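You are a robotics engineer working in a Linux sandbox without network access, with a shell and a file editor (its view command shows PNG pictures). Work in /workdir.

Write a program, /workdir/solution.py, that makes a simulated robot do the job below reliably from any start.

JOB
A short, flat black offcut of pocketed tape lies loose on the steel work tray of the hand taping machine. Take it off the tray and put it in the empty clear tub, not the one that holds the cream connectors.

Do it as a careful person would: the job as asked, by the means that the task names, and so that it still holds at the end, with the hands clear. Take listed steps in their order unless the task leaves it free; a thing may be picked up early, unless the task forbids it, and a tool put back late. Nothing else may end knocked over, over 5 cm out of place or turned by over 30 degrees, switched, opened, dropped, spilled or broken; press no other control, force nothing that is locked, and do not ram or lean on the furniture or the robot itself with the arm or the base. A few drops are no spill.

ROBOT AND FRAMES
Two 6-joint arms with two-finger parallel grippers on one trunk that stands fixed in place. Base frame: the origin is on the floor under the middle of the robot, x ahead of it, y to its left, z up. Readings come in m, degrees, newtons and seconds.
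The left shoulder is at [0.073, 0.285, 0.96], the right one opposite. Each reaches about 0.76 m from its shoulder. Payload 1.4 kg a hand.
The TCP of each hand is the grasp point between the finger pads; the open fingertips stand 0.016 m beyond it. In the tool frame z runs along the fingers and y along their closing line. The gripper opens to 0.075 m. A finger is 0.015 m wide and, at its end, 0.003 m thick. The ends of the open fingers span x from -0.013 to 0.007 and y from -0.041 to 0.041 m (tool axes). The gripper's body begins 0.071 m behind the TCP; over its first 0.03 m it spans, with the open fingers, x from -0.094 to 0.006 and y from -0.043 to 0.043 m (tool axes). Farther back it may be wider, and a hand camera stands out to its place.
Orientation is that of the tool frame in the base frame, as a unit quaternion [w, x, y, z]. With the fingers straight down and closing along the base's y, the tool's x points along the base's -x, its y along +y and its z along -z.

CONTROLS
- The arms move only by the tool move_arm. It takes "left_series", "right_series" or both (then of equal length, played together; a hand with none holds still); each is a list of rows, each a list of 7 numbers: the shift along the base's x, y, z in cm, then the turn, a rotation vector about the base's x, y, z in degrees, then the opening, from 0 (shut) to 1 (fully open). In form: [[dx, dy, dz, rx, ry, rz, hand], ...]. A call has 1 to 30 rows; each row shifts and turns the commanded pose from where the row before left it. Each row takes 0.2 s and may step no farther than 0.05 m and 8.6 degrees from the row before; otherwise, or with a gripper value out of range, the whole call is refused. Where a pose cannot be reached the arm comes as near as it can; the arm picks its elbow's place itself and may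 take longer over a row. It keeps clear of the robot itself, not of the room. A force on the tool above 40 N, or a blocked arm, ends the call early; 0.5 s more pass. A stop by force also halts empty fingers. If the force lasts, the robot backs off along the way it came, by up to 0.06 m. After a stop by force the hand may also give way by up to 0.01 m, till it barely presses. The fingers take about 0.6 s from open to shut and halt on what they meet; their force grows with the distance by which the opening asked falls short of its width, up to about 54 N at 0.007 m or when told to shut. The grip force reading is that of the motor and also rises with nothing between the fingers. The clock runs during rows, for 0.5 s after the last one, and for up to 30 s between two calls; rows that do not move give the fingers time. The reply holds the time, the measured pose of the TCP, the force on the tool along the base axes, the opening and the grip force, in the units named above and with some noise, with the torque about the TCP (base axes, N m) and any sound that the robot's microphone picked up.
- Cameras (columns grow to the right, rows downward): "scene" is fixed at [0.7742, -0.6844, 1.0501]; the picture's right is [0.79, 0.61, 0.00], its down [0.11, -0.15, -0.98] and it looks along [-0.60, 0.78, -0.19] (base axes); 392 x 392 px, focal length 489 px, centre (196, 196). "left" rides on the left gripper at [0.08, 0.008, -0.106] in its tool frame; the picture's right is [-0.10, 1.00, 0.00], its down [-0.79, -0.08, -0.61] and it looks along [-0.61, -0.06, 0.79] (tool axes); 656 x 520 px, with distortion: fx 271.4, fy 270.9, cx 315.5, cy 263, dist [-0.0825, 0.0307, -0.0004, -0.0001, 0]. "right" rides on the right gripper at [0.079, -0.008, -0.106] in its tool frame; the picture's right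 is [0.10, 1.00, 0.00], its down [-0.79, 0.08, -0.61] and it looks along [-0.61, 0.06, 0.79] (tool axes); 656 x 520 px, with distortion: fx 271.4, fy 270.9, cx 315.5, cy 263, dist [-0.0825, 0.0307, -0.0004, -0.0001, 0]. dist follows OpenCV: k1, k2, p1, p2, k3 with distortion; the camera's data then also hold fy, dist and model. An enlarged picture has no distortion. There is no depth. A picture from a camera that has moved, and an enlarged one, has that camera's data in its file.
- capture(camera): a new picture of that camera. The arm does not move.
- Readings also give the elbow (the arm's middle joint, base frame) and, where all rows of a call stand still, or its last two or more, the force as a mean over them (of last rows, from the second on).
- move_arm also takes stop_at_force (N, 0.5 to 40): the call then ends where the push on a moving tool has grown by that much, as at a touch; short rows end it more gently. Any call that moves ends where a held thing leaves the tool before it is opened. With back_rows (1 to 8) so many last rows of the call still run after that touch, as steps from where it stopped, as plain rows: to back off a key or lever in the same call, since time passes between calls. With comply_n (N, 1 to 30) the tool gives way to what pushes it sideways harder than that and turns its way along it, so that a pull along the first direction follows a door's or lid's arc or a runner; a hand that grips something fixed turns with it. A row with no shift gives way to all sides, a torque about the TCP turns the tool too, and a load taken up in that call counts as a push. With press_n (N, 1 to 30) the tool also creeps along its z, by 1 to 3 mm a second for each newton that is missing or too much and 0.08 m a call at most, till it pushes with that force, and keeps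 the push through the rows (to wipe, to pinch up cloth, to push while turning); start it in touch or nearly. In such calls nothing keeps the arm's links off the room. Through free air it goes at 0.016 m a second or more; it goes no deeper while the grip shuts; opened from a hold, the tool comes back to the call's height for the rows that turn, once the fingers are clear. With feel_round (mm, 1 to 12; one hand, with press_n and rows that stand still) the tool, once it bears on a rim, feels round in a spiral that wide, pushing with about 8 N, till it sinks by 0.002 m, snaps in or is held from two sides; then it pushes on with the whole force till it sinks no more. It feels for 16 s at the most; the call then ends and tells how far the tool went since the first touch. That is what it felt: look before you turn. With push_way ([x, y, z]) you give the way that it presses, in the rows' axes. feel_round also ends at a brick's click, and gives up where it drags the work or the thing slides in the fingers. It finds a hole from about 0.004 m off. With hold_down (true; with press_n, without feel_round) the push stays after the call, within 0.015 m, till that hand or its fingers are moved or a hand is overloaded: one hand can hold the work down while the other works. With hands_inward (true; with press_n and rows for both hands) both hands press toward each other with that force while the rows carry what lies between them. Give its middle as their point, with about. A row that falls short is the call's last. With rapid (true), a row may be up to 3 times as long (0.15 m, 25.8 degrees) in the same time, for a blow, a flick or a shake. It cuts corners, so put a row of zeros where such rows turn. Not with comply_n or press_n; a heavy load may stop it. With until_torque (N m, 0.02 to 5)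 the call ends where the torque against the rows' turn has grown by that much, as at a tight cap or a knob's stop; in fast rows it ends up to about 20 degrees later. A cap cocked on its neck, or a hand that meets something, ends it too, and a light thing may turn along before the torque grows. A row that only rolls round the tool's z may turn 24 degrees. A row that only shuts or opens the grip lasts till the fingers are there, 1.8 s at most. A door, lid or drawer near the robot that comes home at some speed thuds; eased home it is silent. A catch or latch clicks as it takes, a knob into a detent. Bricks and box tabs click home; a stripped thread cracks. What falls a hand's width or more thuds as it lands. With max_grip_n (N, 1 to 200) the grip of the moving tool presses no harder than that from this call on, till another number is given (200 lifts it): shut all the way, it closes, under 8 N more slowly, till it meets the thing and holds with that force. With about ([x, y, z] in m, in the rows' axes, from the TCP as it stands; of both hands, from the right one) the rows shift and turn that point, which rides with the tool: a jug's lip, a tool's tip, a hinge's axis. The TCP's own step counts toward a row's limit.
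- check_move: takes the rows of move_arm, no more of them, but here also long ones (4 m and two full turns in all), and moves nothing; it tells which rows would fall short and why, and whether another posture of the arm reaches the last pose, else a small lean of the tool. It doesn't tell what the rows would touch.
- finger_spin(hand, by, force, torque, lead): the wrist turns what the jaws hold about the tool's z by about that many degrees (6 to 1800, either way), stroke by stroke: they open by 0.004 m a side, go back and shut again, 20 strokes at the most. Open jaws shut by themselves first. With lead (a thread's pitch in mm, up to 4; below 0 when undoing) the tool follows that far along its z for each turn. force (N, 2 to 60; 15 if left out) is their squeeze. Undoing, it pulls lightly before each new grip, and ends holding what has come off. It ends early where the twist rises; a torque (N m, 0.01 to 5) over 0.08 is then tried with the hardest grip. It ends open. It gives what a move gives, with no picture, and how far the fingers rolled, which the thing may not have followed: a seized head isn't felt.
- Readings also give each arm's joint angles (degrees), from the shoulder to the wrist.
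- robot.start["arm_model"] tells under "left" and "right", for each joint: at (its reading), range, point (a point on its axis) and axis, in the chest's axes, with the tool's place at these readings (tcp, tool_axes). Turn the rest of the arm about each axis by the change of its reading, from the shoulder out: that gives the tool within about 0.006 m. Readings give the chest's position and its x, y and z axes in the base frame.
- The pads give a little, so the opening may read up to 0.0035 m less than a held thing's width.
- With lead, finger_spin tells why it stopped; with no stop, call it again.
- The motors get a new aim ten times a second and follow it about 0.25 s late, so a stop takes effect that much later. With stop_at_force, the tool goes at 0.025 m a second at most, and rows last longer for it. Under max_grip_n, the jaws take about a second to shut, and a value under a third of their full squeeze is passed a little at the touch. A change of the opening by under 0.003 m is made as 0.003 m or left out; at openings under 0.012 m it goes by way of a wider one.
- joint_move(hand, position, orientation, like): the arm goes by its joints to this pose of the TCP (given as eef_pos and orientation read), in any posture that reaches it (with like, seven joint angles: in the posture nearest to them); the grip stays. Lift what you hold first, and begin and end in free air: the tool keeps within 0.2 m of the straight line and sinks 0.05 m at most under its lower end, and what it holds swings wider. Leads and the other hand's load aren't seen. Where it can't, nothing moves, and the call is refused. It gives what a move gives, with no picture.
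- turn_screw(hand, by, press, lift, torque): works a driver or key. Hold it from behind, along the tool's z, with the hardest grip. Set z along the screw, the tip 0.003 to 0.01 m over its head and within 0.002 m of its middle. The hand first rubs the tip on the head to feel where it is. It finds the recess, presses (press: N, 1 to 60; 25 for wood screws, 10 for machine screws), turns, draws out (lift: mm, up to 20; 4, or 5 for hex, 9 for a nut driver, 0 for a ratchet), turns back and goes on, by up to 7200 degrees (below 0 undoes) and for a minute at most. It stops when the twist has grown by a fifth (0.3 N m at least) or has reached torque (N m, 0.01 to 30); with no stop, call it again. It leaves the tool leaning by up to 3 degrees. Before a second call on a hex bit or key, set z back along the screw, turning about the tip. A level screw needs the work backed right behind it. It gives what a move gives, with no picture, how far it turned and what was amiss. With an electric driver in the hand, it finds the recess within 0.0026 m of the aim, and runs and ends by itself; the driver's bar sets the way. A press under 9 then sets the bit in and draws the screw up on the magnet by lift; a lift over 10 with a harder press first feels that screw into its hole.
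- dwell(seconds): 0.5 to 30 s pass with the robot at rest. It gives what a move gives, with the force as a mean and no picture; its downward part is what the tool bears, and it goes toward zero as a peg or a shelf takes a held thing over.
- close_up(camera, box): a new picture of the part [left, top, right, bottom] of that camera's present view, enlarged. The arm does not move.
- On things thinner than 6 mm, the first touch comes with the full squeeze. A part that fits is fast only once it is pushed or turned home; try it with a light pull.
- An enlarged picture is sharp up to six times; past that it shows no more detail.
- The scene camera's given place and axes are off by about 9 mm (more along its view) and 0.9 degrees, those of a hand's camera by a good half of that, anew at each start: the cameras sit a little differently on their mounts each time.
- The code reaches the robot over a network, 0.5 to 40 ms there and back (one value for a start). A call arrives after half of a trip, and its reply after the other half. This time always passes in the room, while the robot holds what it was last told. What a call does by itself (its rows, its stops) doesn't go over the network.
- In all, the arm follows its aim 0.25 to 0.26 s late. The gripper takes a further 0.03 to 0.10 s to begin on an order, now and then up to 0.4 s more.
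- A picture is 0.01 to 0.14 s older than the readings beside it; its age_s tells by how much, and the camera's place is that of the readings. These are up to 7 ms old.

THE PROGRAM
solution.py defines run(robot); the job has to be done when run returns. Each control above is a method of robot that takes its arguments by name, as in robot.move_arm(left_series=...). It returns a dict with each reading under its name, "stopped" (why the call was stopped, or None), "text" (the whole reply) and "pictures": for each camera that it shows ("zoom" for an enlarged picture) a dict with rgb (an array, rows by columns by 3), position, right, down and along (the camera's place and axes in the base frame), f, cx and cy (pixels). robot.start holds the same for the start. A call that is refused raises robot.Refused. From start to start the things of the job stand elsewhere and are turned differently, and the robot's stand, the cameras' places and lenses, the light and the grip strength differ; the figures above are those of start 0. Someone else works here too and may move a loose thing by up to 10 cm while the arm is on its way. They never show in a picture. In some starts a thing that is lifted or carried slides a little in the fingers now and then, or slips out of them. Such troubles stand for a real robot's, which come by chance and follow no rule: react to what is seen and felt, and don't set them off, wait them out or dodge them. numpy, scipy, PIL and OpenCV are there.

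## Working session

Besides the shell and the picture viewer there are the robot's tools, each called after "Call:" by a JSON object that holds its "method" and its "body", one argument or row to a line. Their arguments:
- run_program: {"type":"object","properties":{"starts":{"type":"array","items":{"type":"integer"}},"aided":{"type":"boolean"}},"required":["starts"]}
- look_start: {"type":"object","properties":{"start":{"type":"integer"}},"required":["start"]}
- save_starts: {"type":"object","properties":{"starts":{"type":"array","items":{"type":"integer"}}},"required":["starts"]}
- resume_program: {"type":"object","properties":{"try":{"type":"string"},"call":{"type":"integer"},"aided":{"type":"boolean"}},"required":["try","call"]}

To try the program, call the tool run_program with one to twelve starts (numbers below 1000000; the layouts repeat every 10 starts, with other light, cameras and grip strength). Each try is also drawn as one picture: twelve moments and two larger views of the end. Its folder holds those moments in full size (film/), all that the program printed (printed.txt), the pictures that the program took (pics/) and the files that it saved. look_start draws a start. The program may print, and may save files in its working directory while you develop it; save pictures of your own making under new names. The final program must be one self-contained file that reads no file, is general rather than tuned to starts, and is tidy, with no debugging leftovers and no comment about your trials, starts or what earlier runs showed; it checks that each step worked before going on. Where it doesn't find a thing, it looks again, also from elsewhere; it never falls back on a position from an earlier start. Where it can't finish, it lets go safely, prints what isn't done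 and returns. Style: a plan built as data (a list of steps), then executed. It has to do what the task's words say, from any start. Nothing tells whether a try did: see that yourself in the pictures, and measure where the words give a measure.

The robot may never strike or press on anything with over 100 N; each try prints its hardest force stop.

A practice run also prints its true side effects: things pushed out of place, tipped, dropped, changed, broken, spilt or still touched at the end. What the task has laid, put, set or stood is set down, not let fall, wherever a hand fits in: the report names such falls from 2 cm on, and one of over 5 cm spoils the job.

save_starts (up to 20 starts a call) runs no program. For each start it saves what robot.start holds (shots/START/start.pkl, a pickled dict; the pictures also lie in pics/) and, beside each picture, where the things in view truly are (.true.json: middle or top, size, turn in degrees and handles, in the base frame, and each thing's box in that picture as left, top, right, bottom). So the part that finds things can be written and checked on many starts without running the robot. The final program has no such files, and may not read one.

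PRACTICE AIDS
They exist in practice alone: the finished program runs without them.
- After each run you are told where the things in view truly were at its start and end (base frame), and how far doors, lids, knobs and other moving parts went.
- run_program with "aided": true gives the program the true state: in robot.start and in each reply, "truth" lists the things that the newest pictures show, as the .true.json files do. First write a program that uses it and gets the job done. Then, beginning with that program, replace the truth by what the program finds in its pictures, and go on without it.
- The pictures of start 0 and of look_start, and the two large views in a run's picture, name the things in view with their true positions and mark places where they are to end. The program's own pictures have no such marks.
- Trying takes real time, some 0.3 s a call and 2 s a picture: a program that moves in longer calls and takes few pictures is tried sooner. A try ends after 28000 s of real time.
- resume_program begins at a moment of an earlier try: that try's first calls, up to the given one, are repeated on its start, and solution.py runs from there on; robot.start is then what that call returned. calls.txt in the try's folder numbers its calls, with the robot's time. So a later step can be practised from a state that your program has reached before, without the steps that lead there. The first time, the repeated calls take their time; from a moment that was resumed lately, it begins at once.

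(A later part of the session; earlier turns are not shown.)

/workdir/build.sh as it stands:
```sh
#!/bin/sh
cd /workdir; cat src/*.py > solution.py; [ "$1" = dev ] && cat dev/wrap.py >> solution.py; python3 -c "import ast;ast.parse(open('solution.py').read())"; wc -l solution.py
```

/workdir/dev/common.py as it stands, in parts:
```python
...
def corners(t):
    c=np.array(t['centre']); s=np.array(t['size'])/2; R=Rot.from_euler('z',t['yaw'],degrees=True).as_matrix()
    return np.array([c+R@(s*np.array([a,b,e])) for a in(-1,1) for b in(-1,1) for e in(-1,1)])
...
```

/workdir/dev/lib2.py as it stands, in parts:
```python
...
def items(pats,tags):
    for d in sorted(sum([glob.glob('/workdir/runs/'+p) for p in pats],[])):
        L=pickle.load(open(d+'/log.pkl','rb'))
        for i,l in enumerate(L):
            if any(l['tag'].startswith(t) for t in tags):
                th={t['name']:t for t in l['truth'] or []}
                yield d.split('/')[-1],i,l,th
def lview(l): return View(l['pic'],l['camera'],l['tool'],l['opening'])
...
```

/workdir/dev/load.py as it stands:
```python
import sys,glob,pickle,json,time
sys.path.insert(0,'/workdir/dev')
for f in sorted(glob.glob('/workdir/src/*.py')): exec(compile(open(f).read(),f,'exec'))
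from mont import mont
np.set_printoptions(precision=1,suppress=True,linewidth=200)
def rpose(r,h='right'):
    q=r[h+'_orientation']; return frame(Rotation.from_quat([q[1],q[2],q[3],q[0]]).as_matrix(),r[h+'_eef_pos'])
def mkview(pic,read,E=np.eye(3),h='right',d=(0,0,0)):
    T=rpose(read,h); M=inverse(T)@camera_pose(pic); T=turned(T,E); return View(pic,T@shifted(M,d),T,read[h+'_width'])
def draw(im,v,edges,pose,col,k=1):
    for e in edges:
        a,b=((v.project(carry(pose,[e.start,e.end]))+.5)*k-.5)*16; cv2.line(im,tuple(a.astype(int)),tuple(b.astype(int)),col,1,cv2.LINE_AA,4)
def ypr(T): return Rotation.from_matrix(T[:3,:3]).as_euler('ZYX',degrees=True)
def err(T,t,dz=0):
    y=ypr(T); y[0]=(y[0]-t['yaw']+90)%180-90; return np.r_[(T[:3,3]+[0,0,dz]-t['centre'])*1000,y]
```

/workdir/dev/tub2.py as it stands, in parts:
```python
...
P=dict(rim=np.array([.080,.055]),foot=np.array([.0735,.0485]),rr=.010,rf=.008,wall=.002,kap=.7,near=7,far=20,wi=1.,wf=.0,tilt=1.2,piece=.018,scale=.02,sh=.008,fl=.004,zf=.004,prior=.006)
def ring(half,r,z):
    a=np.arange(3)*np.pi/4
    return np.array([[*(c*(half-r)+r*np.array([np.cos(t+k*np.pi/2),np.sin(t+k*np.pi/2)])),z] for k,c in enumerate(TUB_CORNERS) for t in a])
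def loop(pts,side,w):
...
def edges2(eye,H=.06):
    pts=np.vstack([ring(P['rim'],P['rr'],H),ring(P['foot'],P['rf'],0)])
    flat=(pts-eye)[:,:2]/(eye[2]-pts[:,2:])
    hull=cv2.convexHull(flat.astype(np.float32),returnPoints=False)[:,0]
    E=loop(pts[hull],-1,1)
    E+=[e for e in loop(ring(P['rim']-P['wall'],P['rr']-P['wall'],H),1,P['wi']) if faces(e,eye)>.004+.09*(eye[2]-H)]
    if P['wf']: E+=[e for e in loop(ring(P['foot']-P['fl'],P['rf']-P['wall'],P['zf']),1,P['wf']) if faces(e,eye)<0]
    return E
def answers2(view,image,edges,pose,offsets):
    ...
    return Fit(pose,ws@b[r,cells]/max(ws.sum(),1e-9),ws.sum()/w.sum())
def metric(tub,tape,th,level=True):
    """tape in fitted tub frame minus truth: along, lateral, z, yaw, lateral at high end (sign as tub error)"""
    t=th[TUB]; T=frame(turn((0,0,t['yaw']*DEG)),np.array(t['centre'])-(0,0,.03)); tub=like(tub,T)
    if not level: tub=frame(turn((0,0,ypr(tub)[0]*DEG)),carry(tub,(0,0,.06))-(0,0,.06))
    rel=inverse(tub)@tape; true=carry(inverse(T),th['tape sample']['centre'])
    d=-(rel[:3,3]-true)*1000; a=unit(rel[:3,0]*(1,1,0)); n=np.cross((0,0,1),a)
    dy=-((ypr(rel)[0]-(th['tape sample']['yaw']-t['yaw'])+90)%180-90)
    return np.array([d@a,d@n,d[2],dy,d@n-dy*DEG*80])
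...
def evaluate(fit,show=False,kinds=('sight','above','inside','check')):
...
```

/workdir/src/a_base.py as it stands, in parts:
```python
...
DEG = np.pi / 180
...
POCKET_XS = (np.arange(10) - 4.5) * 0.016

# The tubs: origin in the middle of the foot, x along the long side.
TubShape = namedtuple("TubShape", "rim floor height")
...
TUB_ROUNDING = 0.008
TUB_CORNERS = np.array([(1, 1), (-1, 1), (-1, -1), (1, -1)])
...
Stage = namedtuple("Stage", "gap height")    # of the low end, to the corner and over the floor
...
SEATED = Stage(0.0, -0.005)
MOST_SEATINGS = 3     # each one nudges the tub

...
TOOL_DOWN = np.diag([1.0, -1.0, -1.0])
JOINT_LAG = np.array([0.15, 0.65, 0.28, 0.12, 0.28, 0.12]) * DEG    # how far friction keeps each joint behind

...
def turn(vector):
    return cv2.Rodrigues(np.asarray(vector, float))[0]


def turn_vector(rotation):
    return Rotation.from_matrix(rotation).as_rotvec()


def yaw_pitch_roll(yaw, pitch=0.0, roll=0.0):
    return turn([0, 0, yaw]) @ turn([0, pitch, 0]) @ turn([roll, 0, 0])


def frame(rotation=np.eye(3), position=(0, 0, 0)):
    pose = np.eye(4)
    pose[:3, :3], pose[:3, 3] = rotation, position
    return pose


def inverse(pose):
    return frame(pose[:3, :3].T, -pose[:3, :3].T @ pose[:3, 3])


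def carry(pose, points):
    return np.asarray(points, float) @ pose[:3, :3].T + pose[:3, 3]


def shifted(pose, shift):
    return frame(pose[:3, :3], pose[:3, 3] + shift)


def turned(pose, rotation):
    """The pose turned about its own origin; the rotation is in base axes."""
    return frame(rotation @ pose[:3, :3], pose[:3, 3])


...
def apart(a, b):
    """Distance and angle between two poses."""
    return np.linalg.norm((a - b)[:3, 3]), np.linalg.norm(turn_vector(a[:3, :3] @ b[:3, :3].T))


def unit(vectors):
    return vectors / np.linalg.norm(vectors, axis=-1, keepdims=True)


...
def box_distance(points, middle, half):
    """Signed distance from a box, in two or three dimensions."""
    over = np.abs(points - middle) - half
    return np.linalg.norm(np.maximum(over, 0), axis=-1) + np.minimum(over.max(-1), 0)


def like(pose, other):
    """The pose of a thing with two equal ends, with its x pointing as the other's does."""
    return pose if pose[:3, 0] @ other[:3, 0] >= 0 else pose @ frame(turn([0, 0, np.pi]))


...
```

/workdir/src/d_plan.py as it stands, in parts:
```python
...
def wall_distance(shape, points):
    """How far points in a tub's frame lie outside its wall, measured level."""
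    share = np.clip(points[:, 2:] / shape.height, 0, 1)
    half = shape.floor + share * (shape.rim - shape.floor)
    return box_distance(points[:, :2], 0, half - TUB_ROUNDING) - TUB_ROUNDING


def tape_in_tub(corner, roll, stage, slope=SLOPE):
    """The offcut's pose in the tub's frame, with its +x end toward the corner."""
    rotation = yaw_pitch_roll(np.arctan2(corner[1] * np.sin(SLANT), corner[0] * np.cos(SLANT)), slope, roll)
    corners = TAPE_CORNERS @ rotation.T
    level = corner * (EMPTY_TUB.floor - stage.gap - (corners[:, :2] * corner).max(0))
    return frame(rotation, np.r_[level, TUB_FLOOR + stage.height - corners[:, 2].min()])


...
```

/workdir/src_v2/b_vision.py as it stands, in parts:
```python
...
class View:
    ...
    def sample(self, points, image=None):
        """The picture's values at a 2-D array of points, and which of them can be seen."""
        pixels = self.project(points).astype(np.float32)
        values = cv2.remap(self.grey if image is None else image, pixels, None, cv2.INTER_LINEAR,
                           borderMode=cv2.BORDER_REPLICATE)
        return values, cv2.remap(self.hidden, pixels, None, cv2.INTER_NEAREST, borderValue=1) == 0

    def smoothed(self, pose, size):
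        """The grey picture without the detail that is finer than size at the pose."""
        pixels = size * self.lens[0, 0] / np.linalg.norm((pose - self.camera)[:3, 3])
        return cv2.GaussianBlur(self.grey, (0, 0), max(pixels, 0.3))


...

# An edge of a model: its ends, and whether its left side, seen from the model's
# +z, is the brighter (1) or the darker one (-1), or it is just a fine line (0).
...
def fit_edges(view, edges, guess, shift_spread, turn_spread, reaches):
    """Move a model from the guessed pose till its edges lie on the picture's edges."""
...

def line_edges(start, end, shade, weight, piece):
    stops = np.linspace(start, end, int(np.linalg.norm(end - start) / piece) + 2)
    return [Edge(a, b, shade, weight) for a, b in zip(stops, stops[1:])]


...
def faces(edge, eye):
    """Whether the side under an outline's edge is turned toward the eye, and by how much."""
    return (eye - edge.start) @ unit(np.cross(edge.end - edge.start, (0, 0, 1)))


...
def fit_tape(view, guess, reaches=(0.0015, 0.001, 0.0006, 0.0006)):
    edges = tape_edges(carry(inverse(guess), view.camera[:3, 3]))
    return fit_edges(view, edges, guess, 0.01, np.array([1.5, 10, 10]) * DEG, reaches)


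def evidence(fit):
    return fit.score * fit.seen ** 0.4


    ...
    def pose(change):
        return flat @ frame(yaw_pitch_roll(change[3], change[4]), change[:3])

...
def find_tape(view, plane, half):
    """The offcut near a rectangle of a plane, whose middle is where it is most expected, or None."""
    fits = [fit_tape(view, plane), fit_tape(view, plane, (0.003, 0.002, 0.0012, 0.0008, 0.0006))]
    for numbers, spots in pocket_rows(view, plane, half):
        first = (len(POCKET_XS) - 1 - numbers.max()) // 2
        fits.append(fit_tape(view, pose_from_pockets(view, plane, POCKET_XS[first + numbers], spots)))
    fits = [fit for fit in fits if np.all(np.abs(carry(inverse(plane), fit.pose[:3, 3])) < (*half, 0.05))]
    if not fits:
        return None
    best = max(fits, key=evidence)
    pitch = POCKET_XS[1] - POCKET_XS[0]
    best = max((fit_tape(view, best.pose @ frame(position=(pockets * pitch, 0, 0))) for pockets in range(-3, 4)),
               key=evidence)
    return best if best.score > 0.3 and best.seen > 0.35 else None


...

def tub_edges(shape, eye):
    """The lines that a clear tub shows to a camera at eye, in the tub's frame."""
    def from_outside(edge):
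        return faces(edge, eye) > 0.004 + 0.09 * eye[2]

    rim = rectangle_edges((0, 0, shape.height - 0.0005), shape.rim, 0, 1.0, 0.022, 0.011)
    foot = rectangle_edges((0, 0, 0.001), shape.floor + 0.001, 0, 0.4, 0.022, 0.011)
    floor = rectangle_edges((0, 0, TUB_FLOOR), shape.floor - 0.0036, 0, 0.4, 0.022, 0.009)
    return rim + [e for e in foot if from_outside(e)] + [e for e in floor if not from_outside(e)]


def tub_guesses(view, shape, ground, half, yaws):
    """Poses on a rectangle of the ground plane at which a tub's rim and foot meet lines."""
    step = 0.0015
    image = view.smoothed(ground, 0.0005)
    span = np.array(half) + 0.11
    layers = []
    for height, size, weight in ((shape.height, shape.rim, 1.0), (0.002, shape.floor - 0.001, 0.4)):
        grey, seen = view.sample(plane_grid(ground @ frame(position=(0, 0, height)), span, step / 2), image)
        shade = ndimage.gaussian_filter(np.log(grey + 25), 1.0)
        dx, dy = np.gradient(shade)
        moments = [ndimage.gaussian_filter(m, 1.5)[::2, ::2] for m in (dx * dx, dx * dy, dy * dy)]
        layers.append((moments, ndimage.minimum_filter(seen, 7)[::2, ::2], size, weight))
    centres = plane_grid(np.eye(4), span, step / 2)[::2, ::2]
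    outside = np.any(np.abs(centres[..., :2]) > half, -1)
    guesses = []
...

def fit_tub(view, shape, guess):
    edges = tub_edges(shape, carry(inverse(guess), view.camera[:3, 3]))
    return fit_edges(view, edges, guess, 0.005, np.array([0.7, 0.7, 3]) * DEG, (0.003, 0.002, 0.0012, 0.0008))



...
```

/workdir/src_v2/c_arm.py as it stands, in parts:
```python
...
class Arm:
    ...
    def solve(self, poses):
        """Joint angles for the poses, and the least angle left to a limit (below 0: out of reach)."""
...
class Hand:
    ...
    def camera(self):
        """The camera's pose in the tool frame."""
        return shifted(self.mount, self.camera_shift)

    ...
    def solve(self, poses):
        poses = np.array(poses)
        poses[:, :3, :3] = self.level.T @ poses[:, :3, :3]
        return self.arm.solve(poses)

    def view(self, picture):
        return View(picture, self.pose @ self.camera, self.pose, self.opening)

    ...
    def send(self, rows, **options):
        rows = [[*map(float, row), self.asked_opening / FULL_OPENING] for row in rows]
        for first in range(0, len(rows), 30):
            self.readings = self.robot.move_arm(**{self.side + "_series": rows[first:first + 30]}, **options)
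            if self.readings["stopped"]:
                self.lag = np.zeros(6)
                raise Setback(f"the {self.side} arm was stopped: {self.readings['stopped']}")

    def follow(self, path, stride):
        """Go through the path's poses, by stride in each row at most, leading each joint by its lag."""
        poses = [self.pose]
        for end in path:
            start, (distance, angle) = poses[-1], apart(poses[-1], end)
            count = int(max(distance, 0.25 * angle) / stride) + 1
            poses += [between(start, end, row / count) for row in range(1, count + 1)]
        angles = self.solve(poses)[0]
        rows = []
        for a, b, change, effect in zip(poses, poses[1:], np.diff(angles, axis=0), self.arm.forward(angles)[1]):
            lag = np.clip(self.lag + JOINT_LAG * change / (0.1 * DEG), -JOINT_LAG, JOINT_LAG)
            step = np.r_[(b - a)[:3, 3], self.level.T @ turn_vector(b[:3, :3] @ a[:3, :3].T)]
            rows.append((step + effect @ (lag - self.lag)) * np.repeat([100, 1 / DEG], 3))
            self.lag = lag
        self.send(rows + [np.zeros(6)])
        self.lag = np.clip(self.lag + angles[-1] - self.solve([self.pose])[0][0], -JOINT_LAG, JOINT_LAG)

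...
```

```bash
cd /workdir && cat > dev/t21.py <<'E'
exec(open('/workdir/dev/tub2.py').read())
base=dict(P)
A=np.array
for k,vals in [('foot',[A([.0725,.0475]),A([.0745,.0495]),A([.0755,.0505])]),('rim',[A([.079,.054]),A([.081,.056])]),('rr',[.007,.013]),('rf',[.005,.011]),('wall',[.001,.003]),('kap',[.4,1.]),('near',[5,10]),('far',[14,28]),('wf',[.5,1]),('tilt',[.7,2]),('piece',[.012,.026]),('scale',[.01,.04]),('prior',[.002,.015])]:
    for x in vals:
        P.update(base); P[k]=x
        s=evaluate(fit2); print(k,x*1000 if k in('foot','rim') else x,s.replace('rms','').replace('  ',' '))
E
python3 dev/t21.py
```

```text
foot [72.5 47.5] sight [1.5 2.1 2. 0.5 2.3] >4:1/48 sc 0.577 | above [4.1 2.6 0.9 1. 2.9] >4:2/15 sc 0.570 | inside [2.8 2. 0.6 0.5 2.5] >4:1/8 sc 0.596 | check [5.4 1.2 1.8 0.8 1. ] >4:3/16 sc 0.591
foot [74.5 49.5] sight [1.6 1.9 1.2 0.5 1.7] >4:2/48 sc 0.610 | above [4.1 2.5 0.9 0.9 2.7] >4:1/15 sc 0.584 | inside [2.7 2.1 0.7 0.7 3. ] >4:1/8 sc 0.611 | check [4.3 1.1 2. 0.7 1. ] >4:2/16 sc 0.617
foot [75.5 50.5] sight [1.6 1.8 1.6 0.6 1.5] >4:2/48 sc 0.612 | above [4.8 2.7 3.7 0.9 2.9] >4:2/15 sc 0.583 | inside [2.7 2. 0.8 0.5 2.7] >4:1/8 sc 0.613 | check [4.2 1.1 2.2 0.6 1. ] >4:2/16 sc 0.618
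rim [79. 54.] sight [1.8 1.6 2.1 0.5 1.4] >4:3/48 sc 0.609 | above [4.6 1.8 1.5 0.9 2.2] >4:5/15 sc 0.585 | inside [3.9 2. 1.6 0.5 2.6] >4:4/8 sc 0.618 | check [5.1 1. 2.7 0.6 0.9] >4:2/16 sc 0.615
rim [81. 56.] sight [2.5 2.3 1.8 0.5 2.6] >4:2/48 sc 0.573 | above [4.3 3.3 4.2 0.8 3.6] >4:3/15 sc 0.568 | inside [2.7 2.2 1.6 0.9 3.4] >4:1/8 sc 0.596 | check [4.6 1. 2.4 0.8 1.2] >4:3/16 sc 0.589
rr 0.007 sight [1.6 2.1 1.4 0.4 2.1] >4:2/48 sc 0.578 | above [3.1 2.1 1.4 1. 2.6] >4:1/15 sc 0.569 | inside [2.8 2.2 0.6 0.6 2.8] >4:1/8 sc 0.600 | check [4.7 1. 2.1 0.7 1. ] >4:2/16 sc 0.588
rr 0.013 sight [1.7 2.3 1.7 0.5 2.2] >4:6/48 sc 0.597 | above [2.3 2.2 0.7 0.9 2.4] >4:1/15 sc 0.577 | inside [2.4 1.8 0.6 0.6 2.5] >4:0/8 sc 0.620 | check [4.7 0.9 2.1 0.7 1.1] >4:2/16 sc 0.601
rf 0.005 sight [1.6 2.1 1.4 0.4 2.1] >4:4/48 sc 0.602 | above [4.1 2.6 0.8 0.9 2.8] >4:1/15 sc 0.580 | inside [2.7 2.1 0.6 0.7 3. ] >4:1/8 sc 0.607 | check [4.7 1. 2.1 0.7 1. ] >4:2/16 sc 0.609
rf 0.011 sight [1.5 2.1 1.4 0.4 2.1] >4:3/48 sc 0.591 | above [4.1 2.6 1.1 1. 2.8] >4:1/15 sc 0.574 | inside [2.9 2. 0.7 0.5 2.5] >4:1/8 sc 0.606 | check [4.8 1. 2.1 0.7 0.9] >4:2/16 sc 0.601
wall 0.001 sight [1.8 2.7 2. 0.4 2.7] >4:8/48 sc 0.577 | above [4. 3. 1. 1. 3.] >4:4/15 sc 0.575 | inside [2.8 2.2 0.6 0.4 2.5] >4:1/8 sc 0.606 | check [4.7 1.1 2.1 0.8 1. ] >4:2/16 sc 0.589
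wall 0.003 sight [1.3 1.3 1. 0.4 1.3] >4:1/48 sc 0.608 | above [4.2 2.2 0.9 0.9 2.6] >4:1/15 sc 0.580 | inside [2.8 2. 0.6 0.5 2.5] >4:1/8 sc 0.615 | check [4.7 1. 2. 0.7 0.9] >4:2/16 sc 0.613
kap 0.4 sight [1.6 1.9 1.3 0.5 1.9] >4:3/48 sc 0.682 | above [3.1 2.7 3.6 0.9 2.8] >4:3/15 sc 0.662 | inside [3. 2.2 0.6 0.5 2.7] >4:1/8 sc 0.698 | check [4.6 1. 2. 0.6 0.9] >4:2/16 sc 0.691
kap 1.0 sight [1.5 2.1 1.6 0.4 2.1] >4:2/48 sc 0.520 | above [3.2 2.5 1. 0.9 2.6] >4:1/15 sc 0.502 | inside [2.6 1.9 0.7 0.7 2.8] >4:1/8 sc 0.536 | check [4.8 1. 2.1 0.7 0.9] >4:2/16 sc 0.526
near 5 sight [1.5 2.4 2. 0.5 2.4] >4:5/48 sc 0.544 | above [3.7 2.6 0.8 0.9 2.6] >4:4/15 sc 0.544 | inside [2.7 2. 0.7 0.6 2.3] >4:1/8 sc 0.572 | check [5.2 1.1 2.2 0.7 0.9] >4:2/16 sc 0.552
near 10 sight [1.6 1.7 1.5 0.5 1.7] >4:1/48 sc 0.648 | above [4.8 3. 4.2 1. 3.6] >4:2/15 sc 0.615 | inside [2.5 2.1 1.1 0.9 3.2] >4:1/8 sc 0.651 | check [4.3 1.1 2.4 0.8 1.2] >4:3/16 sc 0.653
far 14 sight [1.6 2.1 1.5 0.4 2.1] >4:3/48 sc 0.612 | above [3.5 2.4 0.9 0.7 2.7] >4:2/15 sc 0.601 | inside [2.8 2. 0.7 0.4 2.4] >4:1/8 sc 0.627 | check [4.6 0.8 1.1 0.6 1. ] >4:1/16 sc 0.621
far 28 sight [1.4 2. 1.4 0.4 2. ] >4:1/48 sc 0.589 | above [4. 2.5 1.1 0.9 2.9] >4:2/15 sc 0.566 | inside [2.7 2.1 0.6 0.7 3. ] >4:1/8 sc 0.600 | check [4.7 1.1 2.1 0.7 0.9] >4:2/16 sc 0.591
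wf 0.5 sight [1.5 2.2 1.5 0.4 2.3] >4:2/48 sc 0.544 | above [3.9 3. 1. 0.9 3.6] >4:3/15 sc 0.507 | inside [5.1 3.1 1.1 1. 4.4] >4:5/8 sc 0.535 | check [5. 1.1 2.2 0.7 1. ] >4:3/16 sc 0.528
wf 1 sight [1.8 2.2 1.5 0.5 2.3] >4:1/48 sc 0.511 | above [4.6 3.6 1.2 1.1 4.4] >4:6/15 sc 0.468 | inside [5.7 3.3 1.2 0.9 4.3] >4:7/8 sc 0.522 | check [6.1 1.3 2.4 0.8 1.4] >4:6/16 sc 0.497
tilt 0.7 sight [1.7 2.1 1.4 0.5 2. ] >4:2/48 sc 0.588 | above [4.2 2.8 0.9 0.8 3.3] >4:2/15 sc 0.573 | inside [3.5 2.4 0.7 0.7 3.3] >4:2/8 sc 0.611 | check [4.7 1. 2.1 0.6 0.9] >4:2/16 sc 0.598
tilt 2 sight [1.5 2.3 1.6 0.4 2.3] >4:3/48 sc 0.601 | above [4.2 2.8 0.8 0.8 2.7] >4:3/15 sc 0.582 | inside [3. 2. 0.6 0.6 2.8] >4:1/8 sc 0.612 | check [4.7 1. 2.1 0.6 0.9] >4:2/16 sc 0.609
piece 0.012 sight [1.4 2. 1.4 0.4 2.1] >4:2/48 sc 0.594 | above [3.4 2.5 0.9 0.8 2.6] >4:1/15 sc 0.581 | inside [2.5 2. 0.6 0.6 2.8] >4:1/8 sc 0.615 | check [4.7 0.9 2. 0.7 1. ] >4:2/16 sc 0.604
piece 0.026 sight [1.5 2.2 1.6 0.5 2.1] >4:4/48 sc 0.600 | above [4.4 3. 4. 0.9 3. ] >4:2/15 sc 0.568 | inside [3.1 2.2 0.6 0.7 2.9] >4:2/8 sc 0.607 | check [4.6 1. 2.1 0.7 1. ] >4:2/16 sc 0.604
scale 0.01 sight [1.5 2.2 1.6 0.4 2.2] >4:4/48 sc 0.588 | above [3.8 2.7 1. 0.9 2.8] >4:2/15 sc 0.579 | inside [2.8 2.2 0.8 0.8 3.1] >4:2/8 sc 0.605 | check [4.7 1. 2.1 0.7 0.9] >4:2/16 sc 0.598
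scale 0.04 sight [1.5 2. 1.4 0.4 2. ] >4:3/48 sc 0.554 | above [3.5 2.5 1. 1. 2.8] >4:2/15 sc 0.525 | inside [2.8 2.1 0.6 0.6 2.8] >4:1/8 sc 0.571 | check [4.5 0.9 2. 0.7 1. ] >4:2/16 sc 0.565
prior 0.002 sight [1.5 2.2 1.6 0.4 2.3] >4:4/48 sc 0.601 | above [2. 2.4 1.1 1. 2.7] >4:3/15 sc 0.585 | inside [2.7 2.1 0.6 0.7 3. ] >4:1/8 sc 0.616 | check [4.6 0.9 2.1 0.7 1. ] >4:2/16 sc 0.608
prior 0.015 sight [1.4 2.1 1.3 0.5 2. ] >4:3/48 sc 0.594 | above [3.4 2.4 1. 0.8 2.7] >4:1/15 sc 0.578 | inside [3.1 2.3 0.7 0.8 3.3] >4:2/8 sc 0.610 | check [4.7 1. 2.1 0.6 0.9] >4:2/16 sc 0.603
```

```bash
cd /workdir && cat > dev/t21.py <<'E'
exec(open('/workdir/dev/tub2.py').read())
A=np.array
P.update(foot=A([.0745,.0495]),wall=.0035,rr=.012,rf=.008,piece=.014,near=8,far=18,scale=.025,prior=.008)
base=dict(P); print(evaluate(fit2,3.5))
for k,vals in [('foot',[A([.0735,.0485]),A([.0755,.0505])]),('rim',[A([.0795,.0545])]),('wall',[.003,.004,.0045]),('rr',[.011,.014]),('near',[7,10]),('far',[14,24]),('wi',[.6,1.5]),('tilt',[1,1.6])]:
    for x in vals:
        P.update(base); P[k]=x
        s=evaluate(fit2); print(k,x*1000 if k in('foot','rim') else x,s.replace('rms','').replace('  ',' '))
E
python3 dev/t21.py
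```

```text
009_start27 10 check [1.9 2.4 6.1 0.8 1.4] 0.57 0.65 [ 0.9 -0.2]
010_start31 33 sight [-3.7 -0.1 -2.2 -0.5  0.6] 0.64 0.54 [-0.1  0.9]
010_start35 18 check [15.8  0.1 -4.   0.8 -1.1] 0.64 0.63 [-0.1  0.7]
010_start38 18 sight [4.3 2.9 2.7 0.7 2. ] 0.53 0.55 [0.8 0. ]
011_start42 8 sight [ 2.3 -0.4 -3.6 -1.   1. ] 0.68 0.62 [ 0.1 -1.9]
011_start44 11 inside [-5.3 -4.3  0.4  1.6 -6.5] 0.58 0.50 [-0.2  0.6]
sight rms[1.6 1.1 1.5 0.6 1.1] >4:1/48 sc 0.621 | above rms[1.8 1.6 1.3 0.6 2.2] >4:0/15 sc 0.594 | inside rms[2.5 2.  1.1 0.7 2.8] >4:1/8 sc 0.635 | check rms[4.1 1.  2.3 0.7 1.1] >4:2/16 sc 0.629
foot [73.5 48.5] sight [1.6 1.3 1.1 0.4 1.2] >4:1/48 sc 0.623 | above [1.9 1.6 1.2 0.7 2.1] >4:1/15 sc 0.595 | inside [2.6 2. 0.9 0.7 2.8] >4:1/8 sc 0.639 | check [4.3 1. 2.1 0.7 1.1] >4:2/16 sc 0.630
foot [75.5 50.5] sight [1.5 1.2 2.2 0.7 1.2] >4:4/48 sc 0.614 | above [1.8 1.6 1.5 0.7 2.2] >4:0/15 sc 0.591 | inside [2.5 2. 1.1 0.8 3. ] >4:1/8 sc 0.632 | check [4. 1. 2.4 0.7 1.1] >4:2/16 sc 0.624
rim [79.5 54.5] sight [2. 1. 1.3 0.6 1.1] >4:2/48 sc 0.615 | above [3.3 1.7 1.1 0.7 2.2] >4:2/15 sc 0.596 | inside [3.6 2.3 0.9 0.7 3.2] >4:3/8 sc 0.627 | check [4.4 1. 2.2 0.7 1. ] >4:2/16 sc 0.625
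wall 0.003 sight [1.4 1.2 1.4 0.5 1.1] >4:1/48 sc 0.626 | above [1.8 1.7 1.3 0.7 2.1] >4:0/15 sc 0.596 | inside [2.4 2. 1. 0.7 2.8] >4:1/8 sc 0.637 | check [4.2 0.9 2.2 0.6 1.1] >4:2/16 sc 0.633
wall 0.004 sight [1.7 1.1 1.7 0.6 1.2] >4:2/48 sc 0.615 | above [1.8 1.6 1.1 0.7 2.2] >4:0/15 sc 0.595 | inside [2.5 2. 0.9 0.7 2.9] >4:1/8 sc 0.634 | check [4.1 0.9 2.3 0.7 1.1] >4:2/16 sc 0.626
wall 0.0045 sight [2. 1.3 1.8 0.6 1.3] >4:3/48 sc 0.605 | above [1.8 1.7 1.2 0.7 2.3] >4:1/15 sc 0.586 | inside [2.6 2. 0.9 0.6 2.7] >4:1/8 sc 0.629 | check [4.1 1.1 2.3 0.6 1. ] >4:2/16 sc 0.620
rr 0.011 sight [1.4 1.1 1.7 0.5 1.1] >4:0/48 sc 0.623 | above [2. 1.5 1.5 0.7 2.1] >4:1/15 sc 0.596 | inside [3.2 2.4 1. 0.8 3.3] >4:2/8 sc 0.641 | check [4.2 1. 2.3 0.6 1. ] >4:2/16 sc 0.632
rr 0.014 sight [1.6 1.1 1.3 0.6 1.1] >4:2/48 sc 0.613 | above [2.9 1.7 1.4 0.8 2.2] >4:2/15 sc 0.584 | inside [2.1 1.7 0.7 0.7 2.6] >4:0/8 sc 0.627 | check [4.3 1. 1.9 0.6 1.1] >4:2/16 sc 0.619
near 7 sight [1.5 1. 1.1 0.5 0.9] >4:1/48 sc 0.603 | above [1.9 1.6 0.7 0.5 2. ] >4:1/15 sc 0.582 | inside [3. 2. 0.7 0.7 2.9] >4:2/8 sc 0.615 | check [4.3 1.1 2. 0.6 1.1] >4:2/16 sc 0.609
near 10 sight [1.5 1.1 1.9 0.6 1.2] >4:0/48 sc 0.633 | above [1.9 1.7 1.6 0.8 2.7] >4:0/15 sc 0.607 | inside [2.4 1.9 0.9 0.7 2.7] >4:1/8 sc 0.650 | check [4.2 1.1 2.3 0.7 1. ] >4:2/16 sc 0.640
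far 14 sight [1.5 1. 1.5 0.6 1. ] >4:0/48 sc 0.631 | above [3.2 1.8 1.4 0.6 2.2] >4:1/15 sc 0.603 | inside [2.2 1.9 1.1 0.7 2.8] >4:1/8 sc 0.649 | check [4.1 0.8 1.7 0.6 1. ] >4:1/16 sc 0.643
far 24 sight [1.5 1. 1.6 0.6 1. ] >4:1/48 sc 0.609 | above [1.9 1.4 1.4 0.7 2.1] >4:0/15 sc 0.582 | inside [2.6 2.1 0.9 0.7 3.1] >4:1/8 sc 0.621 | check [4.1 0.9 2.2 0.7 1. ] >4:2/16 sc 0.613
wi 0.6 sight [1.4 1.2 1.5 0.6 1.2] >4:1/48 sc 0.616 | above [1.9 1.6 1.3 0.6 2.1] >4:0/15 sc 0.593 | inside [2.5 2. 1.1 0.7 2.9] >4:1/8 sc 0.636 | check [4.1 1. 2.2 0.7 1.1] >4:2/16 sc 0.628
wi 1.5 sight [1.5 1.1 1.5 0.5 1. ] >4:0/48 sc 0.624 | above [1.8 1.6 1.1 0.6 2.2] >4:0/15 sc 0.600 | inside [2.5 2. 1. 0.7 2.8] >4:1/8 sc 0.636 | check [4.2 1. 2.3 0.6 1. ] >4:2/16 sc 0.628
tilt 1 sight [1.6 1.1 1.5 0.6 1.1] >4:1/48 sc 0.619 | above [4.4 2.5 1.5 0.7 3. ] >4:1/15 sc 0.590 | inside [2.6 2. 0.9 0.7 2.9] >4:1/8 sc 0.635 | check [4.2 1. 2.3 0.6 1. ] >4:2/16 sc 0.628
tilt 1.6 sight [1.5 1.3 1.7 0.6 1.3] >4:1/48 sc 0.621 | above [1.8 1.3 1.3 0.8 2.2] >4:0/15 sc 0.599 | inside [2.5 2.1 1. 0.7 3. ] >4:1/8 sc 0.639 | check [4.2 1. 2.3 0.7 1.1] >4:2/16 sc 0.631
```

```bash
cd /workdir && cat > dev/mk4.py <<'E'
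exec(open('/workdir/dev/lib2.py').read())
D=[]
for d,i,l,th in items(['009*','01*'],['line','lift','carry','extra','lower','seat','check']):
    if 'tape sample' not in th or l['box'] is None: continue
    v=lview(l); t=th['tape sample']
    g=l['tool']@inverse(l['hold']) if l['held'] else l['tape']
    if l['tag'].startswith('check'): y=ypr(g)*DEG; g=frame(yaw_pitch_roll(y[0],y[1]),g[:3,3])
    f=find_tape(v,g,(.11,.05))
    if f is None: print('none',d,i,l['tag'],'prior err',err(g,t)); continue
    p=like(f.pose,g); F=[fit_tape(v,p@frame(position=(k*.016,0,0))) for k in range(-2,3)]
    D.append((d,i,l['tag'][:5],[np.r_[err(x.pose,t)[:3],x.score,x.seen,carry(inverse(g),x.pose[:3,3])[0]*1000] for x in F]))
pickle.dump(D,open('dev/shift.pkl','wb'))
E
python3 dev/mk4.py
cat > dev/t22.py <<'E'
import pickle,numpy as np
np.set_printoptions(precision=2,suppress=True,linewidth=200)
D=pickle.load(open('dev/shift.pkl','rb'))
med={}
for d,i,tag,F in D: med.setdefault(d,[]).append(F[2][:3])
for name,ev in [('now',lambda F:F[:,3]*F[:,4]**.4),('p.2',lambda F:F[:,3]*F[:,4]**.2),('p0',lambda F:F[:,3]),('p.6',lambda F:F[:,3]*F[:,4]**.6),('sum.3',lambda F:(F[:,3]-.3)*F[:,4]),('sum.2',lambda F:(F[:,3]-.2)*F[:,4])]:
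    M=[]
    for d,i,tag,F in D:
        F=np.array(F); k=np.linalg.norm(F[:,:3]-np.median(med[d],0),axis=1).argmin(); e=ev(F)
        o=np.abs(F[:,5]-F[k,5])>8
        M.append((e[k]-e[o].max(),d[-2:],i,tag,round(F[k,5],1)))
    M.sort(); print(name,len(M),'med %.3f'%np.median([m[0] for m in M]),[('%.3f'%m[0],*m[1:]) for m in M[:6]])
for tag in ('line ','lift ','carry','lower','seat ','check'):
    print(tag,np.percentile([abs(F[2][5]) for d,i,t,F in D if t==tag],[50,90,97,100]))
E
python3 dev/t22.py | sed "s/np.float64//g; s/'//g"
```

```text
none 010_start31 5 line up over the offcut prior err [-40.6 -34.1  -1.1   0.2   0.    0. ]
none 010_start38 5 line up over the offcut prior err [  -0.3 -101.9   -1.    -0.3    0.     0. ]
none 011_start43 5 line up over the offcut prior err [-19.7  76.    0.9  -1.3   0.    0. ]
now 309 med 0.043 [(-0.107, 22, 3, line , (67.9)), (-0.012, 25, 29, lower, (-7.8)), (-0.005, 45, 12, carry, (-0.4)), (-0.002, 35, 18, check, (1.5)), (0.006, 35, 17, seat , (-0.1)), (0.007, 21, 29, seat , (0.0))]
p.2 309 med 0.031 [(-0.103, 22, 3, line , (67.9)), (-0.019, 35, 17, seat , (-0.1)), (-0.018, 20, 4, line , (-1.2)), (-0.013, 33, 44, extra, (-0.1)), (-0.008, 31, 56, extra, (0.1)), (-0.007, 31, 33, carry, (0.1))]
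p0 309 med 0.016 [(-0.096, 22, 3, line , (67.9)), (-0.049, 20, 4, line , (-1.2)), (-0.048, 33, 44, extra, (-0.1)), (-0.048, 35, 17, seat , (-0.1)), (-0.043, 31, 56, extra, (0.1)), (-0.041, 31, 14, carry, (0.1))]
p.6 309 med 0.048 [(-0.109, 22, 3, line , (67.9)), (-0.025, 25, 29, lower, (-7.8)), (-0.019, 45, 12, carry, (-0.4)), (-0.006, 33, 47, extra, (-0.1)), (-0.003, 35, 18, check, (1.5)), (-0.001, 31, 18, extra, (-0.1))]
sum.3 309 med 0.044 [(-0.080, 22, 3, line , (67.9)), (-0.011, 45, 12, carry, (-0.4)), (-0.002, 35, 18, check, (1.5)), (-0.002, 25, 29, lower, (-7.8)), (0.004, 21, 29, seat , (0.0)), (0.005, 33, 47, extra, (-0.1))]
sum.2 309 med 0.042 [(-0.089, 22, 3, line , (67.9)), (-0.021, 45, 12, carry, (-0.4)), (-0.016, 25, 29, lower, (-7.8)), (-0.006, 33, 47, extra, (-0.1)), (-0.003, 35, 18, check, (1.5)), (-0.003, 31, 18, extra, (-0.1))]
line  [ 0.69  4.26  5.09 51.91]
lift  [1.79 3.84 6.91 9.18]
carry [ 0.05  0.13  4.88 16.3 ]
lower [0.09 0.64 1.75 7.83]
seat  [0.06 0.68 0.84 1.14]
check [ 1.51  4.39  9.77 14.6 ]
```

```bash
cd /workdir && cat > dev/t21.py <<'E'
exec(open('/workdir/dev/tub2.py').read())
A=np.array
P.update(foot=A([.074,.049]),wall=.003,rr=.0115,rf=.008,piece=.014,near=8,far=18,scale=.025,prior=.008,wi=1.2,tilt=1.4)
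sh=lambda s:s.replace('rms','').replace('  ',' ')
print('cem',sh(evaluate(fit2)))
def ea(view,image,edges,pose,offsets):
    n=len(offsets); o=np.arange(-(n//2)-20,n//2+21)*.00025
    a,seen,m,l=answers2(view,image,edges,pose,o); return a[:,20:-20],seen[:,len(o)//2],m,l
edge_answers=ea
def fit3(v,g,reaches,s=.006,t=1.4):
    up=frame(position=(0,0,.05)); E=[e._replace(start=e.start-(0,0,.05),end=e.end-(0,0,.05)) for e in edges2(carry(inverse(g),v.camera[:3,3]))]
    f=fit_edges(v,E,g@up,s,np.array([t,t,3])*DEG,reaches); return f._replace(pose=f.pose@inverse(up))
for r in [(.003,.002,.0012,.0008),(.006,.004,.003,.002,.0012,.0008),(.008,.006,.004,.003,.002,.0012,.0008)]:
    t=time.time(); print(r[0],sh(evaluate(lambda v,g:fit3(v,g,r))),time.time()-t)
E
python3 dev/t21.py
```

```text
cem sight [1.4 1.3 1.2 0.5 1.2] >4:0/48 sc 0.629 | above [1.9 1.4 1.3 0.7 2. ] >4:0/15 sc 0.598 | inside [2.5 2.1 0.9 0.7 3. ] >4:1/8 sc 0.641 | check [4.3 1.1 2.2 0.7 1.2] >4:2/16 sc 0.636
0.003 sight [1.5 1.7 1.2 0.5 1.6] >4:2/48 sc 0.602 | above [3.3 2.1 2.1 1.1 3.2] >4:2/15 sc 0.545 | inside [2.9 2. 0.7 0.6 2.7] >4:1/8 sc 0.620 | check [4.3 1. 2. 0.6 1. ] >4:2/16 sc 0.621 4.002549171447754
0.006 sight [1.4 1.4 1.2 0.5 1.3] >4:1/48 sc 0.608 | above [3.1 1.8 1.1 0.7 2.1] >4:1/15 sc 0.576 | inside [2.9 2. 0.7 0.6 2.7] >4:1/8 sc 0.620 | check [4.3 1. 2. 0.6 1. ] >4:2/16 sc 0.621 6.61884331703186
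0.008 sight [1.4 1.4 1.2 0.5 1.3] >4:1/48 sc 0.608 | above [3.1 1.8 1.1 0.7 2.1] >4:1/15 sc 0.577 | inside [2.9 2. 0.7 0.6 2.7] >4:1/8 sc 0.620 | check [4.3 1. 2. 0.6 1. ] >4:2/16 sc 0.621 8.054694652557373
```

```bash
cd /workdir && cat > dev/ed.py <<'E'
def sub(f,a,b,n=1):
    s=open(f).read(); assert s.count(a)==n,(f,a,s.count(a)); open(f,'w').write(s.replace(a,b))
def block(f,a,b,new):
    s=open(f).read(); i=s.index(a); j=s.index(b,i) if b else len(s); open(f,'w').write(s[:i]+new+s[j:])
A='src/a_base.py'; B='src/b_vision.py'; D='src/d_plan.py'; S='src/e_steps.py'; C='src/c_arm.py'; W='dev/wrap.py'
E
python3 - <<'E'
exec(open('dev/ed.py').read())
block(A,'# The tubs: origin','TUB_CORNERS','''# The tubs: origin in the middle of the foot, x along the long side; rim and foot are outer half sizes.
TubShape = namedtuple("TubShape", "rim foot height")
EMPTY_TUB = TubShape(np.array([0.080, 0.055]), np.array([0.074, 0.049]), 0.060)
CONNECTOR_TUB = TubShape(np.array([0.100, 0.0675]), np.array([0.0955, 0.063]), 0.045)
TUB_WALL = 0.003
TUB_FLOOR = 0.004
RIM_ROUNDING = 0.0115
FOOT_ROUNDING = 0.008
''')
block(A,'ABOVE = ','MOST_SEATINGS','''ABOVE = Stage(0.008, 0.075)
INSIDE = Stage(0.002, 0.040)
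SEATING = [Stage(-0.0015, 0.024), Stage(-0.004, 0.012), Stage(-0.0055, 0.002), Stage(-0.0055, -0.005)]
SEATED = Stage(-0.001, -0.005)
''')
sub(A,"[0.15, 0.65, 0.28, 0.12, 0.28, 0.12]","[0.15, 0.55, 0.28, 0.12, 0.28, 0.12]")
block(B,"# An edge of a model","def line_edges",'''# An edge of a model. Seen from the model's +z, its left side is the brighter (shade 1) or the darker
# one (-1), or it is just a fine line (0); no other line runs beside it on its left (bare 1) or right (-1).
Edge = namedtuple("Edge", "start end shade weight bare", defaults=[0])
Fit = namedtuple("Fit", "pose score seen")


def edge_answers(view, image, edges, pose, span):
    """Sideways offsets up to span; how strongly each edge shows at each, from 0 to 1; which edges
    are in sight; and how far a small shift and turn of the pose moves each of them sideways."""
    step, margin = 0.00025, 18
    count = round(span / step) + margin
    offsets = np.arange(-count, count + 1) * step
    start, end = carry(pose, [e.start for e in edges]), carry(pose, [e.end for e in edges])
    middle = (start + end) / 2
    left = unit(np.cross(view.camera[:3, 3] - middle, end - start))
    points = np.linspace(start, end, 12, axis=1)[:, :, None] + offsets[:, None] * left[:, None, None]
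    values, seen = view.sample(points.reshape(-1, len(offsets), 3), image)
    profile = np.log(values + 25).reshape(points.shape[:3]).mean(1)
    profile -= profile[:, count:count + 1]
    seen = ndimage.minimum_filter1d(seen.reshape(points.shape[:3]).all(1), 9, axis=1)
    pixel = np.linalg.norm(middle - view.camera[:3, 3], axis=1).mean() / view.lens[0, 0]
    blur = max(0.0005, 0.6 * pixel) / step
    slope, bend = (ndimage.gaussian_filter1d(profile, blur, order=n, mode="nearest") * blur ** n for n in (1, 2))
    shade, bare = np.array([(e.shade, e.bare) for e in edges]).T[..., None]
    strength = np.where(shade == 0, np.hypot(slope, 1.5 * bend) / 0.022, np.maximum(slope * shade, 0) / 0.08)
    answers = seen * strength / (1 + strength)
    cells = np.arange(margin, len(offsets) - margin)
    beside = np.take_along_axis(ndimage.maximum_filter1d(answers, 11, axis=1), cells + 13 * bare, 1)
    answers = np.maximum(answers[:, cells] - 0.7 * abs(bare) * beside, 0)
    return offsets[cells], answers, seen[:, count], np.c_[left, np.cross(middle - pose[:3, 3], left)]


def fit_edges(view, edges, guess, shift_spread, turn_spread, reaches):
    """Move a model from the guessed pose till its edges lie on the picture's edges."""
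    pose, image = guess, view.smoothed(guess, 0.0002)
    weight = np.array([e.weight for e in edges], float)
    trust = np.eye(6) / shift_spread ** 2
    trust[3:, 3:] = guess[:3, :3] / np.square(turn_spread) @ guess[:3, :3].T
    for reach in reaches:
        offsets, answers, seen, moves = edge_answers(view, image, edges, pose, 3 * reach + 0.002)
        so_far = np.r_[(pose - guess)[:3, 3], turn_vector(pose[:3, :3] @ guess[:3, :3].T)]
        step = np.zeros(6)
        for _ in range(8):
            near = np.exp(-0.5 * ((offsets - (moves @ step)[:, None]) / reach) ** 2)
            pull = answers ** 3 * near
            target = (pull @ offsets) / (pull.sum(1) + 1e-12)
            sure = weight * seen * (answers * near).max(1) / reach ** 2
            step = np.linalg.solve((moves.T * sure) @ moves + trust, moves.T @ (sure * target) - trust @ so_far)
        pose = shifted(turned(pose, turn(step[3:])), step[:3])
    offsets, answers, seen, _ = edge_answers(view, image, edges, pose, 0.004)
    standing_out = answers[:, np.abs(offsets) < 0.0006].max(1) - np.percentile(answers, 25, axis=1)
    weight_seen = weight * seen
    return Fit(pose, weight_seen @ standing_out / max(weight_seen.sum(), 1e-9), weight_seen.sum() / weight.sum())


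''')
sub(B,'''def evidence(fit):
    return fit.score * fit.seen ** 0.4
''','''def likeliest(fits, expected):
    """The fit with the most evidence; one at the expected place has a slight advantage."""
    return max(fits, key=lambda fit: fit.score * fit.seen ** 0.4 - 1.5 * min(apart(fit.pose, expected)[0], 0.02))
''')
sub(B,'''    best = max(fits, key=evidence)
    pitch = POCKET_XS[1] - POCKET_XS[0]
    best = max((fit_tape(view, best.pose @ frame(position=(pockets * pitch, 0, 0))) for pockets in range(-3, 4)),
               key=evidence)
''','''    rough, pitch = likeliest(fits, plane).pose, POCKET_XS[1] - POCKET_XS[0]
    best = likeliest([fit_tape(view, rough @ frame(position=(n * pitch, 0, 0))) for n in range(-3, 4)], plane)
''')
block(B,"def tub_edges","def tub_guesses",'''def rounded_ring(half, radius, height):
    """Points round a level rectangle with round corners."""
    angles = (2 * np.arange(4)[:, None] + np.arange(3)) * 45 * DEG
    ring = (TUB_CORNERS * (half - radius))[:, None] + radius * np.stack([np.cos(angles), np.sin(angles)], -1)
    return np.c_[ring.reshape(-1, 2), np.full(angles.size, height)]


def ring_edges(ring, bare):
    edges = [edge for a, b in zip(ring, np.roll(ring, -1, 0)) for edge in line_edges(a, b, 0, 1, 0.014)]
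    return [e._replace(bare=bare, weight=max(np.linalg.norm(e.end - e.start) / 0.014, 0.5)) for e in edges]


def tub_edges(shape, eye):
    """The lines that a clear tub shows to a camera at eye: its outline, and the inside of its near rim."""
    shell = np.vstack([rounded_ring(shape.rim, RIM_ROUNDING, shape.height),
                       rounded_ring(shape.foot, FOOT_ROUNDING, 0)])
    flat = (shell - eye)[:, :2] / (eye[2] - shell[:, 2:])
    outline = shell[cv2.convexHull(flat.astype(np.float32), returnPoints=False)[:, 0]]
    inside = ring_edges(rounded_ring(shape.rim - TUB_WALL, RIM_ROUNDING - TUB_WALL, shape.height), 1)
    return ring_edges(outline, -1) + [e for e in inside if faces(e, eye) > 0.004 + 0.09 * (eye[2] - shape.height)]


''')
sub(B,"((shape.height, shape.rim, 1.0), (0.002, shape.floor - 0.001, 0.4))","((shape.height, shape.rim - 0.0005, 1.0), (0.002, shape.foot - 0.002, 0.4))")
block(B,"def fit_tub",None,'''def fit_tub(view, shape, guess, reaches=(0.005, 0.003, 0.002, 0.0012, 0.0008)):
    edges = tub_edges(shape, carry(inverse(guess), view.camera[:3, 3]))
    return fit_edges(view, edges, guess, 0.006, np.array([1.4, 1.4, 3]) * DEG, reaches)


def find_tub(view, shape, ground, half, yaws):
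    """The best fit of a tub on a rectangle of the ground plane, whose middle is where it is most expected."""
    guesses = [ground] + tub_guesses(view, shape, ground, half, yaws)[:8]
    return likeliest([fit_tub(view, shape, guess) for guess in guesses], ground)
''')
sub(D,'''    half = shape.floor + share * (shape.rim - shape.floor)
    return box_distance(points[:, :2], 0, half - TUB_ROUNDING) - TUB_ROUNDING''','''    half = shape.foot + share * (shape.rim - shape.foot) - TUB_WALL / 2
    return box_distance(points[:, :2], 0, half - FOOT_ROUNDING) - FOOT_ROUNDING''')
sub(D,"(EMPTY_TUB.floor - stage.gap -","(EMPTY_TUB.foot - TUB_WALL - stage.gap -")
sub(C,"self.send(rows + [np.zeros(6)])","self.send(rows + [np.zeros(6)] * 2)")
E
cat > dev/t23.py <<'E'
exec(open('/workdir/dev/lib2.py').read())
src=open('/workdir/dev/tub2.py').read(); exec(src[src.index('def metric'):])
def search(v,g): return find_tub(v,EMPTY_TUB,g,(.11,.11),np.arange(-9,10,3)*DEG)
rng=np.random.default_rng(3)
def moved(v,g):
    a=rng.uniform(0,6.3); return search(v,shifted(g,np.array([np.cos(a),np.sin(a),0])*rng.uniform(.03,.09)))
t=time.time(); print(evaluate(search,4,('sight','check')),time.time()-t)
t=time.time(); print(evaluate(moved,4,('sight',)),time.time()-t)
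t=time.time(); print(evaluate(lambda v,g:fit_tub(v,EMPTY_TUB,g),4,('above','inside','check')),time.time()-t)
E
python3 dev/t23.py
```

```text
009_start27 10 check [2.8 2.4 6.3 0.9 1.1] 0.56 0.63 [ 0.  -0.1]
010_start31 24 sight [-5.1  1.7 -2.9  1.6 -0.5] 0.53 0.36 [ 0.4 -0.3]
010_start35 18 check [17.3 -0.1 -3.1  0.7 -1. ] 0.61 0.62 [-0.4  0.1]
010_start38 18 sight [5.3 4.6 5.2 0.4 4. ] 0.59 0.53 [ 1.4 -1.7]
011_start48 8 sight [ 4.2  2.7  1.5 -0.3  3.1] 0.57 0.66 [-0.4  0.6]
sight rms[1.6 1.5 1.2 0.5 1.3] >4:3/48 sc 0.609 | check rms[4.6 1.2 2.  0.9 0.9] >4:2/16 sc 0.617 45.74707579612732
010_start31 24 sight [-5.9  1.5 -3.4  1.8 -1. ] 0.53 0.36 [ 0.3 -0.3]
010_start31 54 sight [-4.   0.5 -2.1 -0.3  0.9] 0.61 0.44 [-0.2 -0. ]
010_start38 18 sight [5.2 4.5 5.1 0.5 3.8] 0.58 0.53 [ 1.5 -1.6]
011_start48 8 sight [4.1 2.7 1.5 0.  2.7] 0.57 0.66 [-0.5  0.6]
sight rms[1.8 1.5 1.2 0.5 1.2] >4:4/48 sc 0.608 34.583950996398926
009_start27 10 check [2.8 2.4 6.3 0.9 1.1] 0.56 0.63 [ 0.  -0.1]
010_start32 20 above [ 7.4  3.7 -1.4 -0.3  4.2] 0.42 0.34 [-0.2  1. ]
010_start35 18 check [16.6 -0.1 -3.5  0.3 -0.5] 0.60 0.62 [-0.7  0.2]
011_start43 17 inside [ 6.   3.5  0.7 -0.6  4.4] 0.61 0.55 [-0.3 -0. ]
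above rms[2.5 1.6 0.9 0.8 2.1] >4:1/15 sc 0.573 | inside rms[2.8 1.7 0.7 0.5 2.3] >4:1/8 sc 0.620 | check rms[4.4 1.  2.  0.6 1. ] >4:2/16 sc 0.616 1.7336502075195312
```

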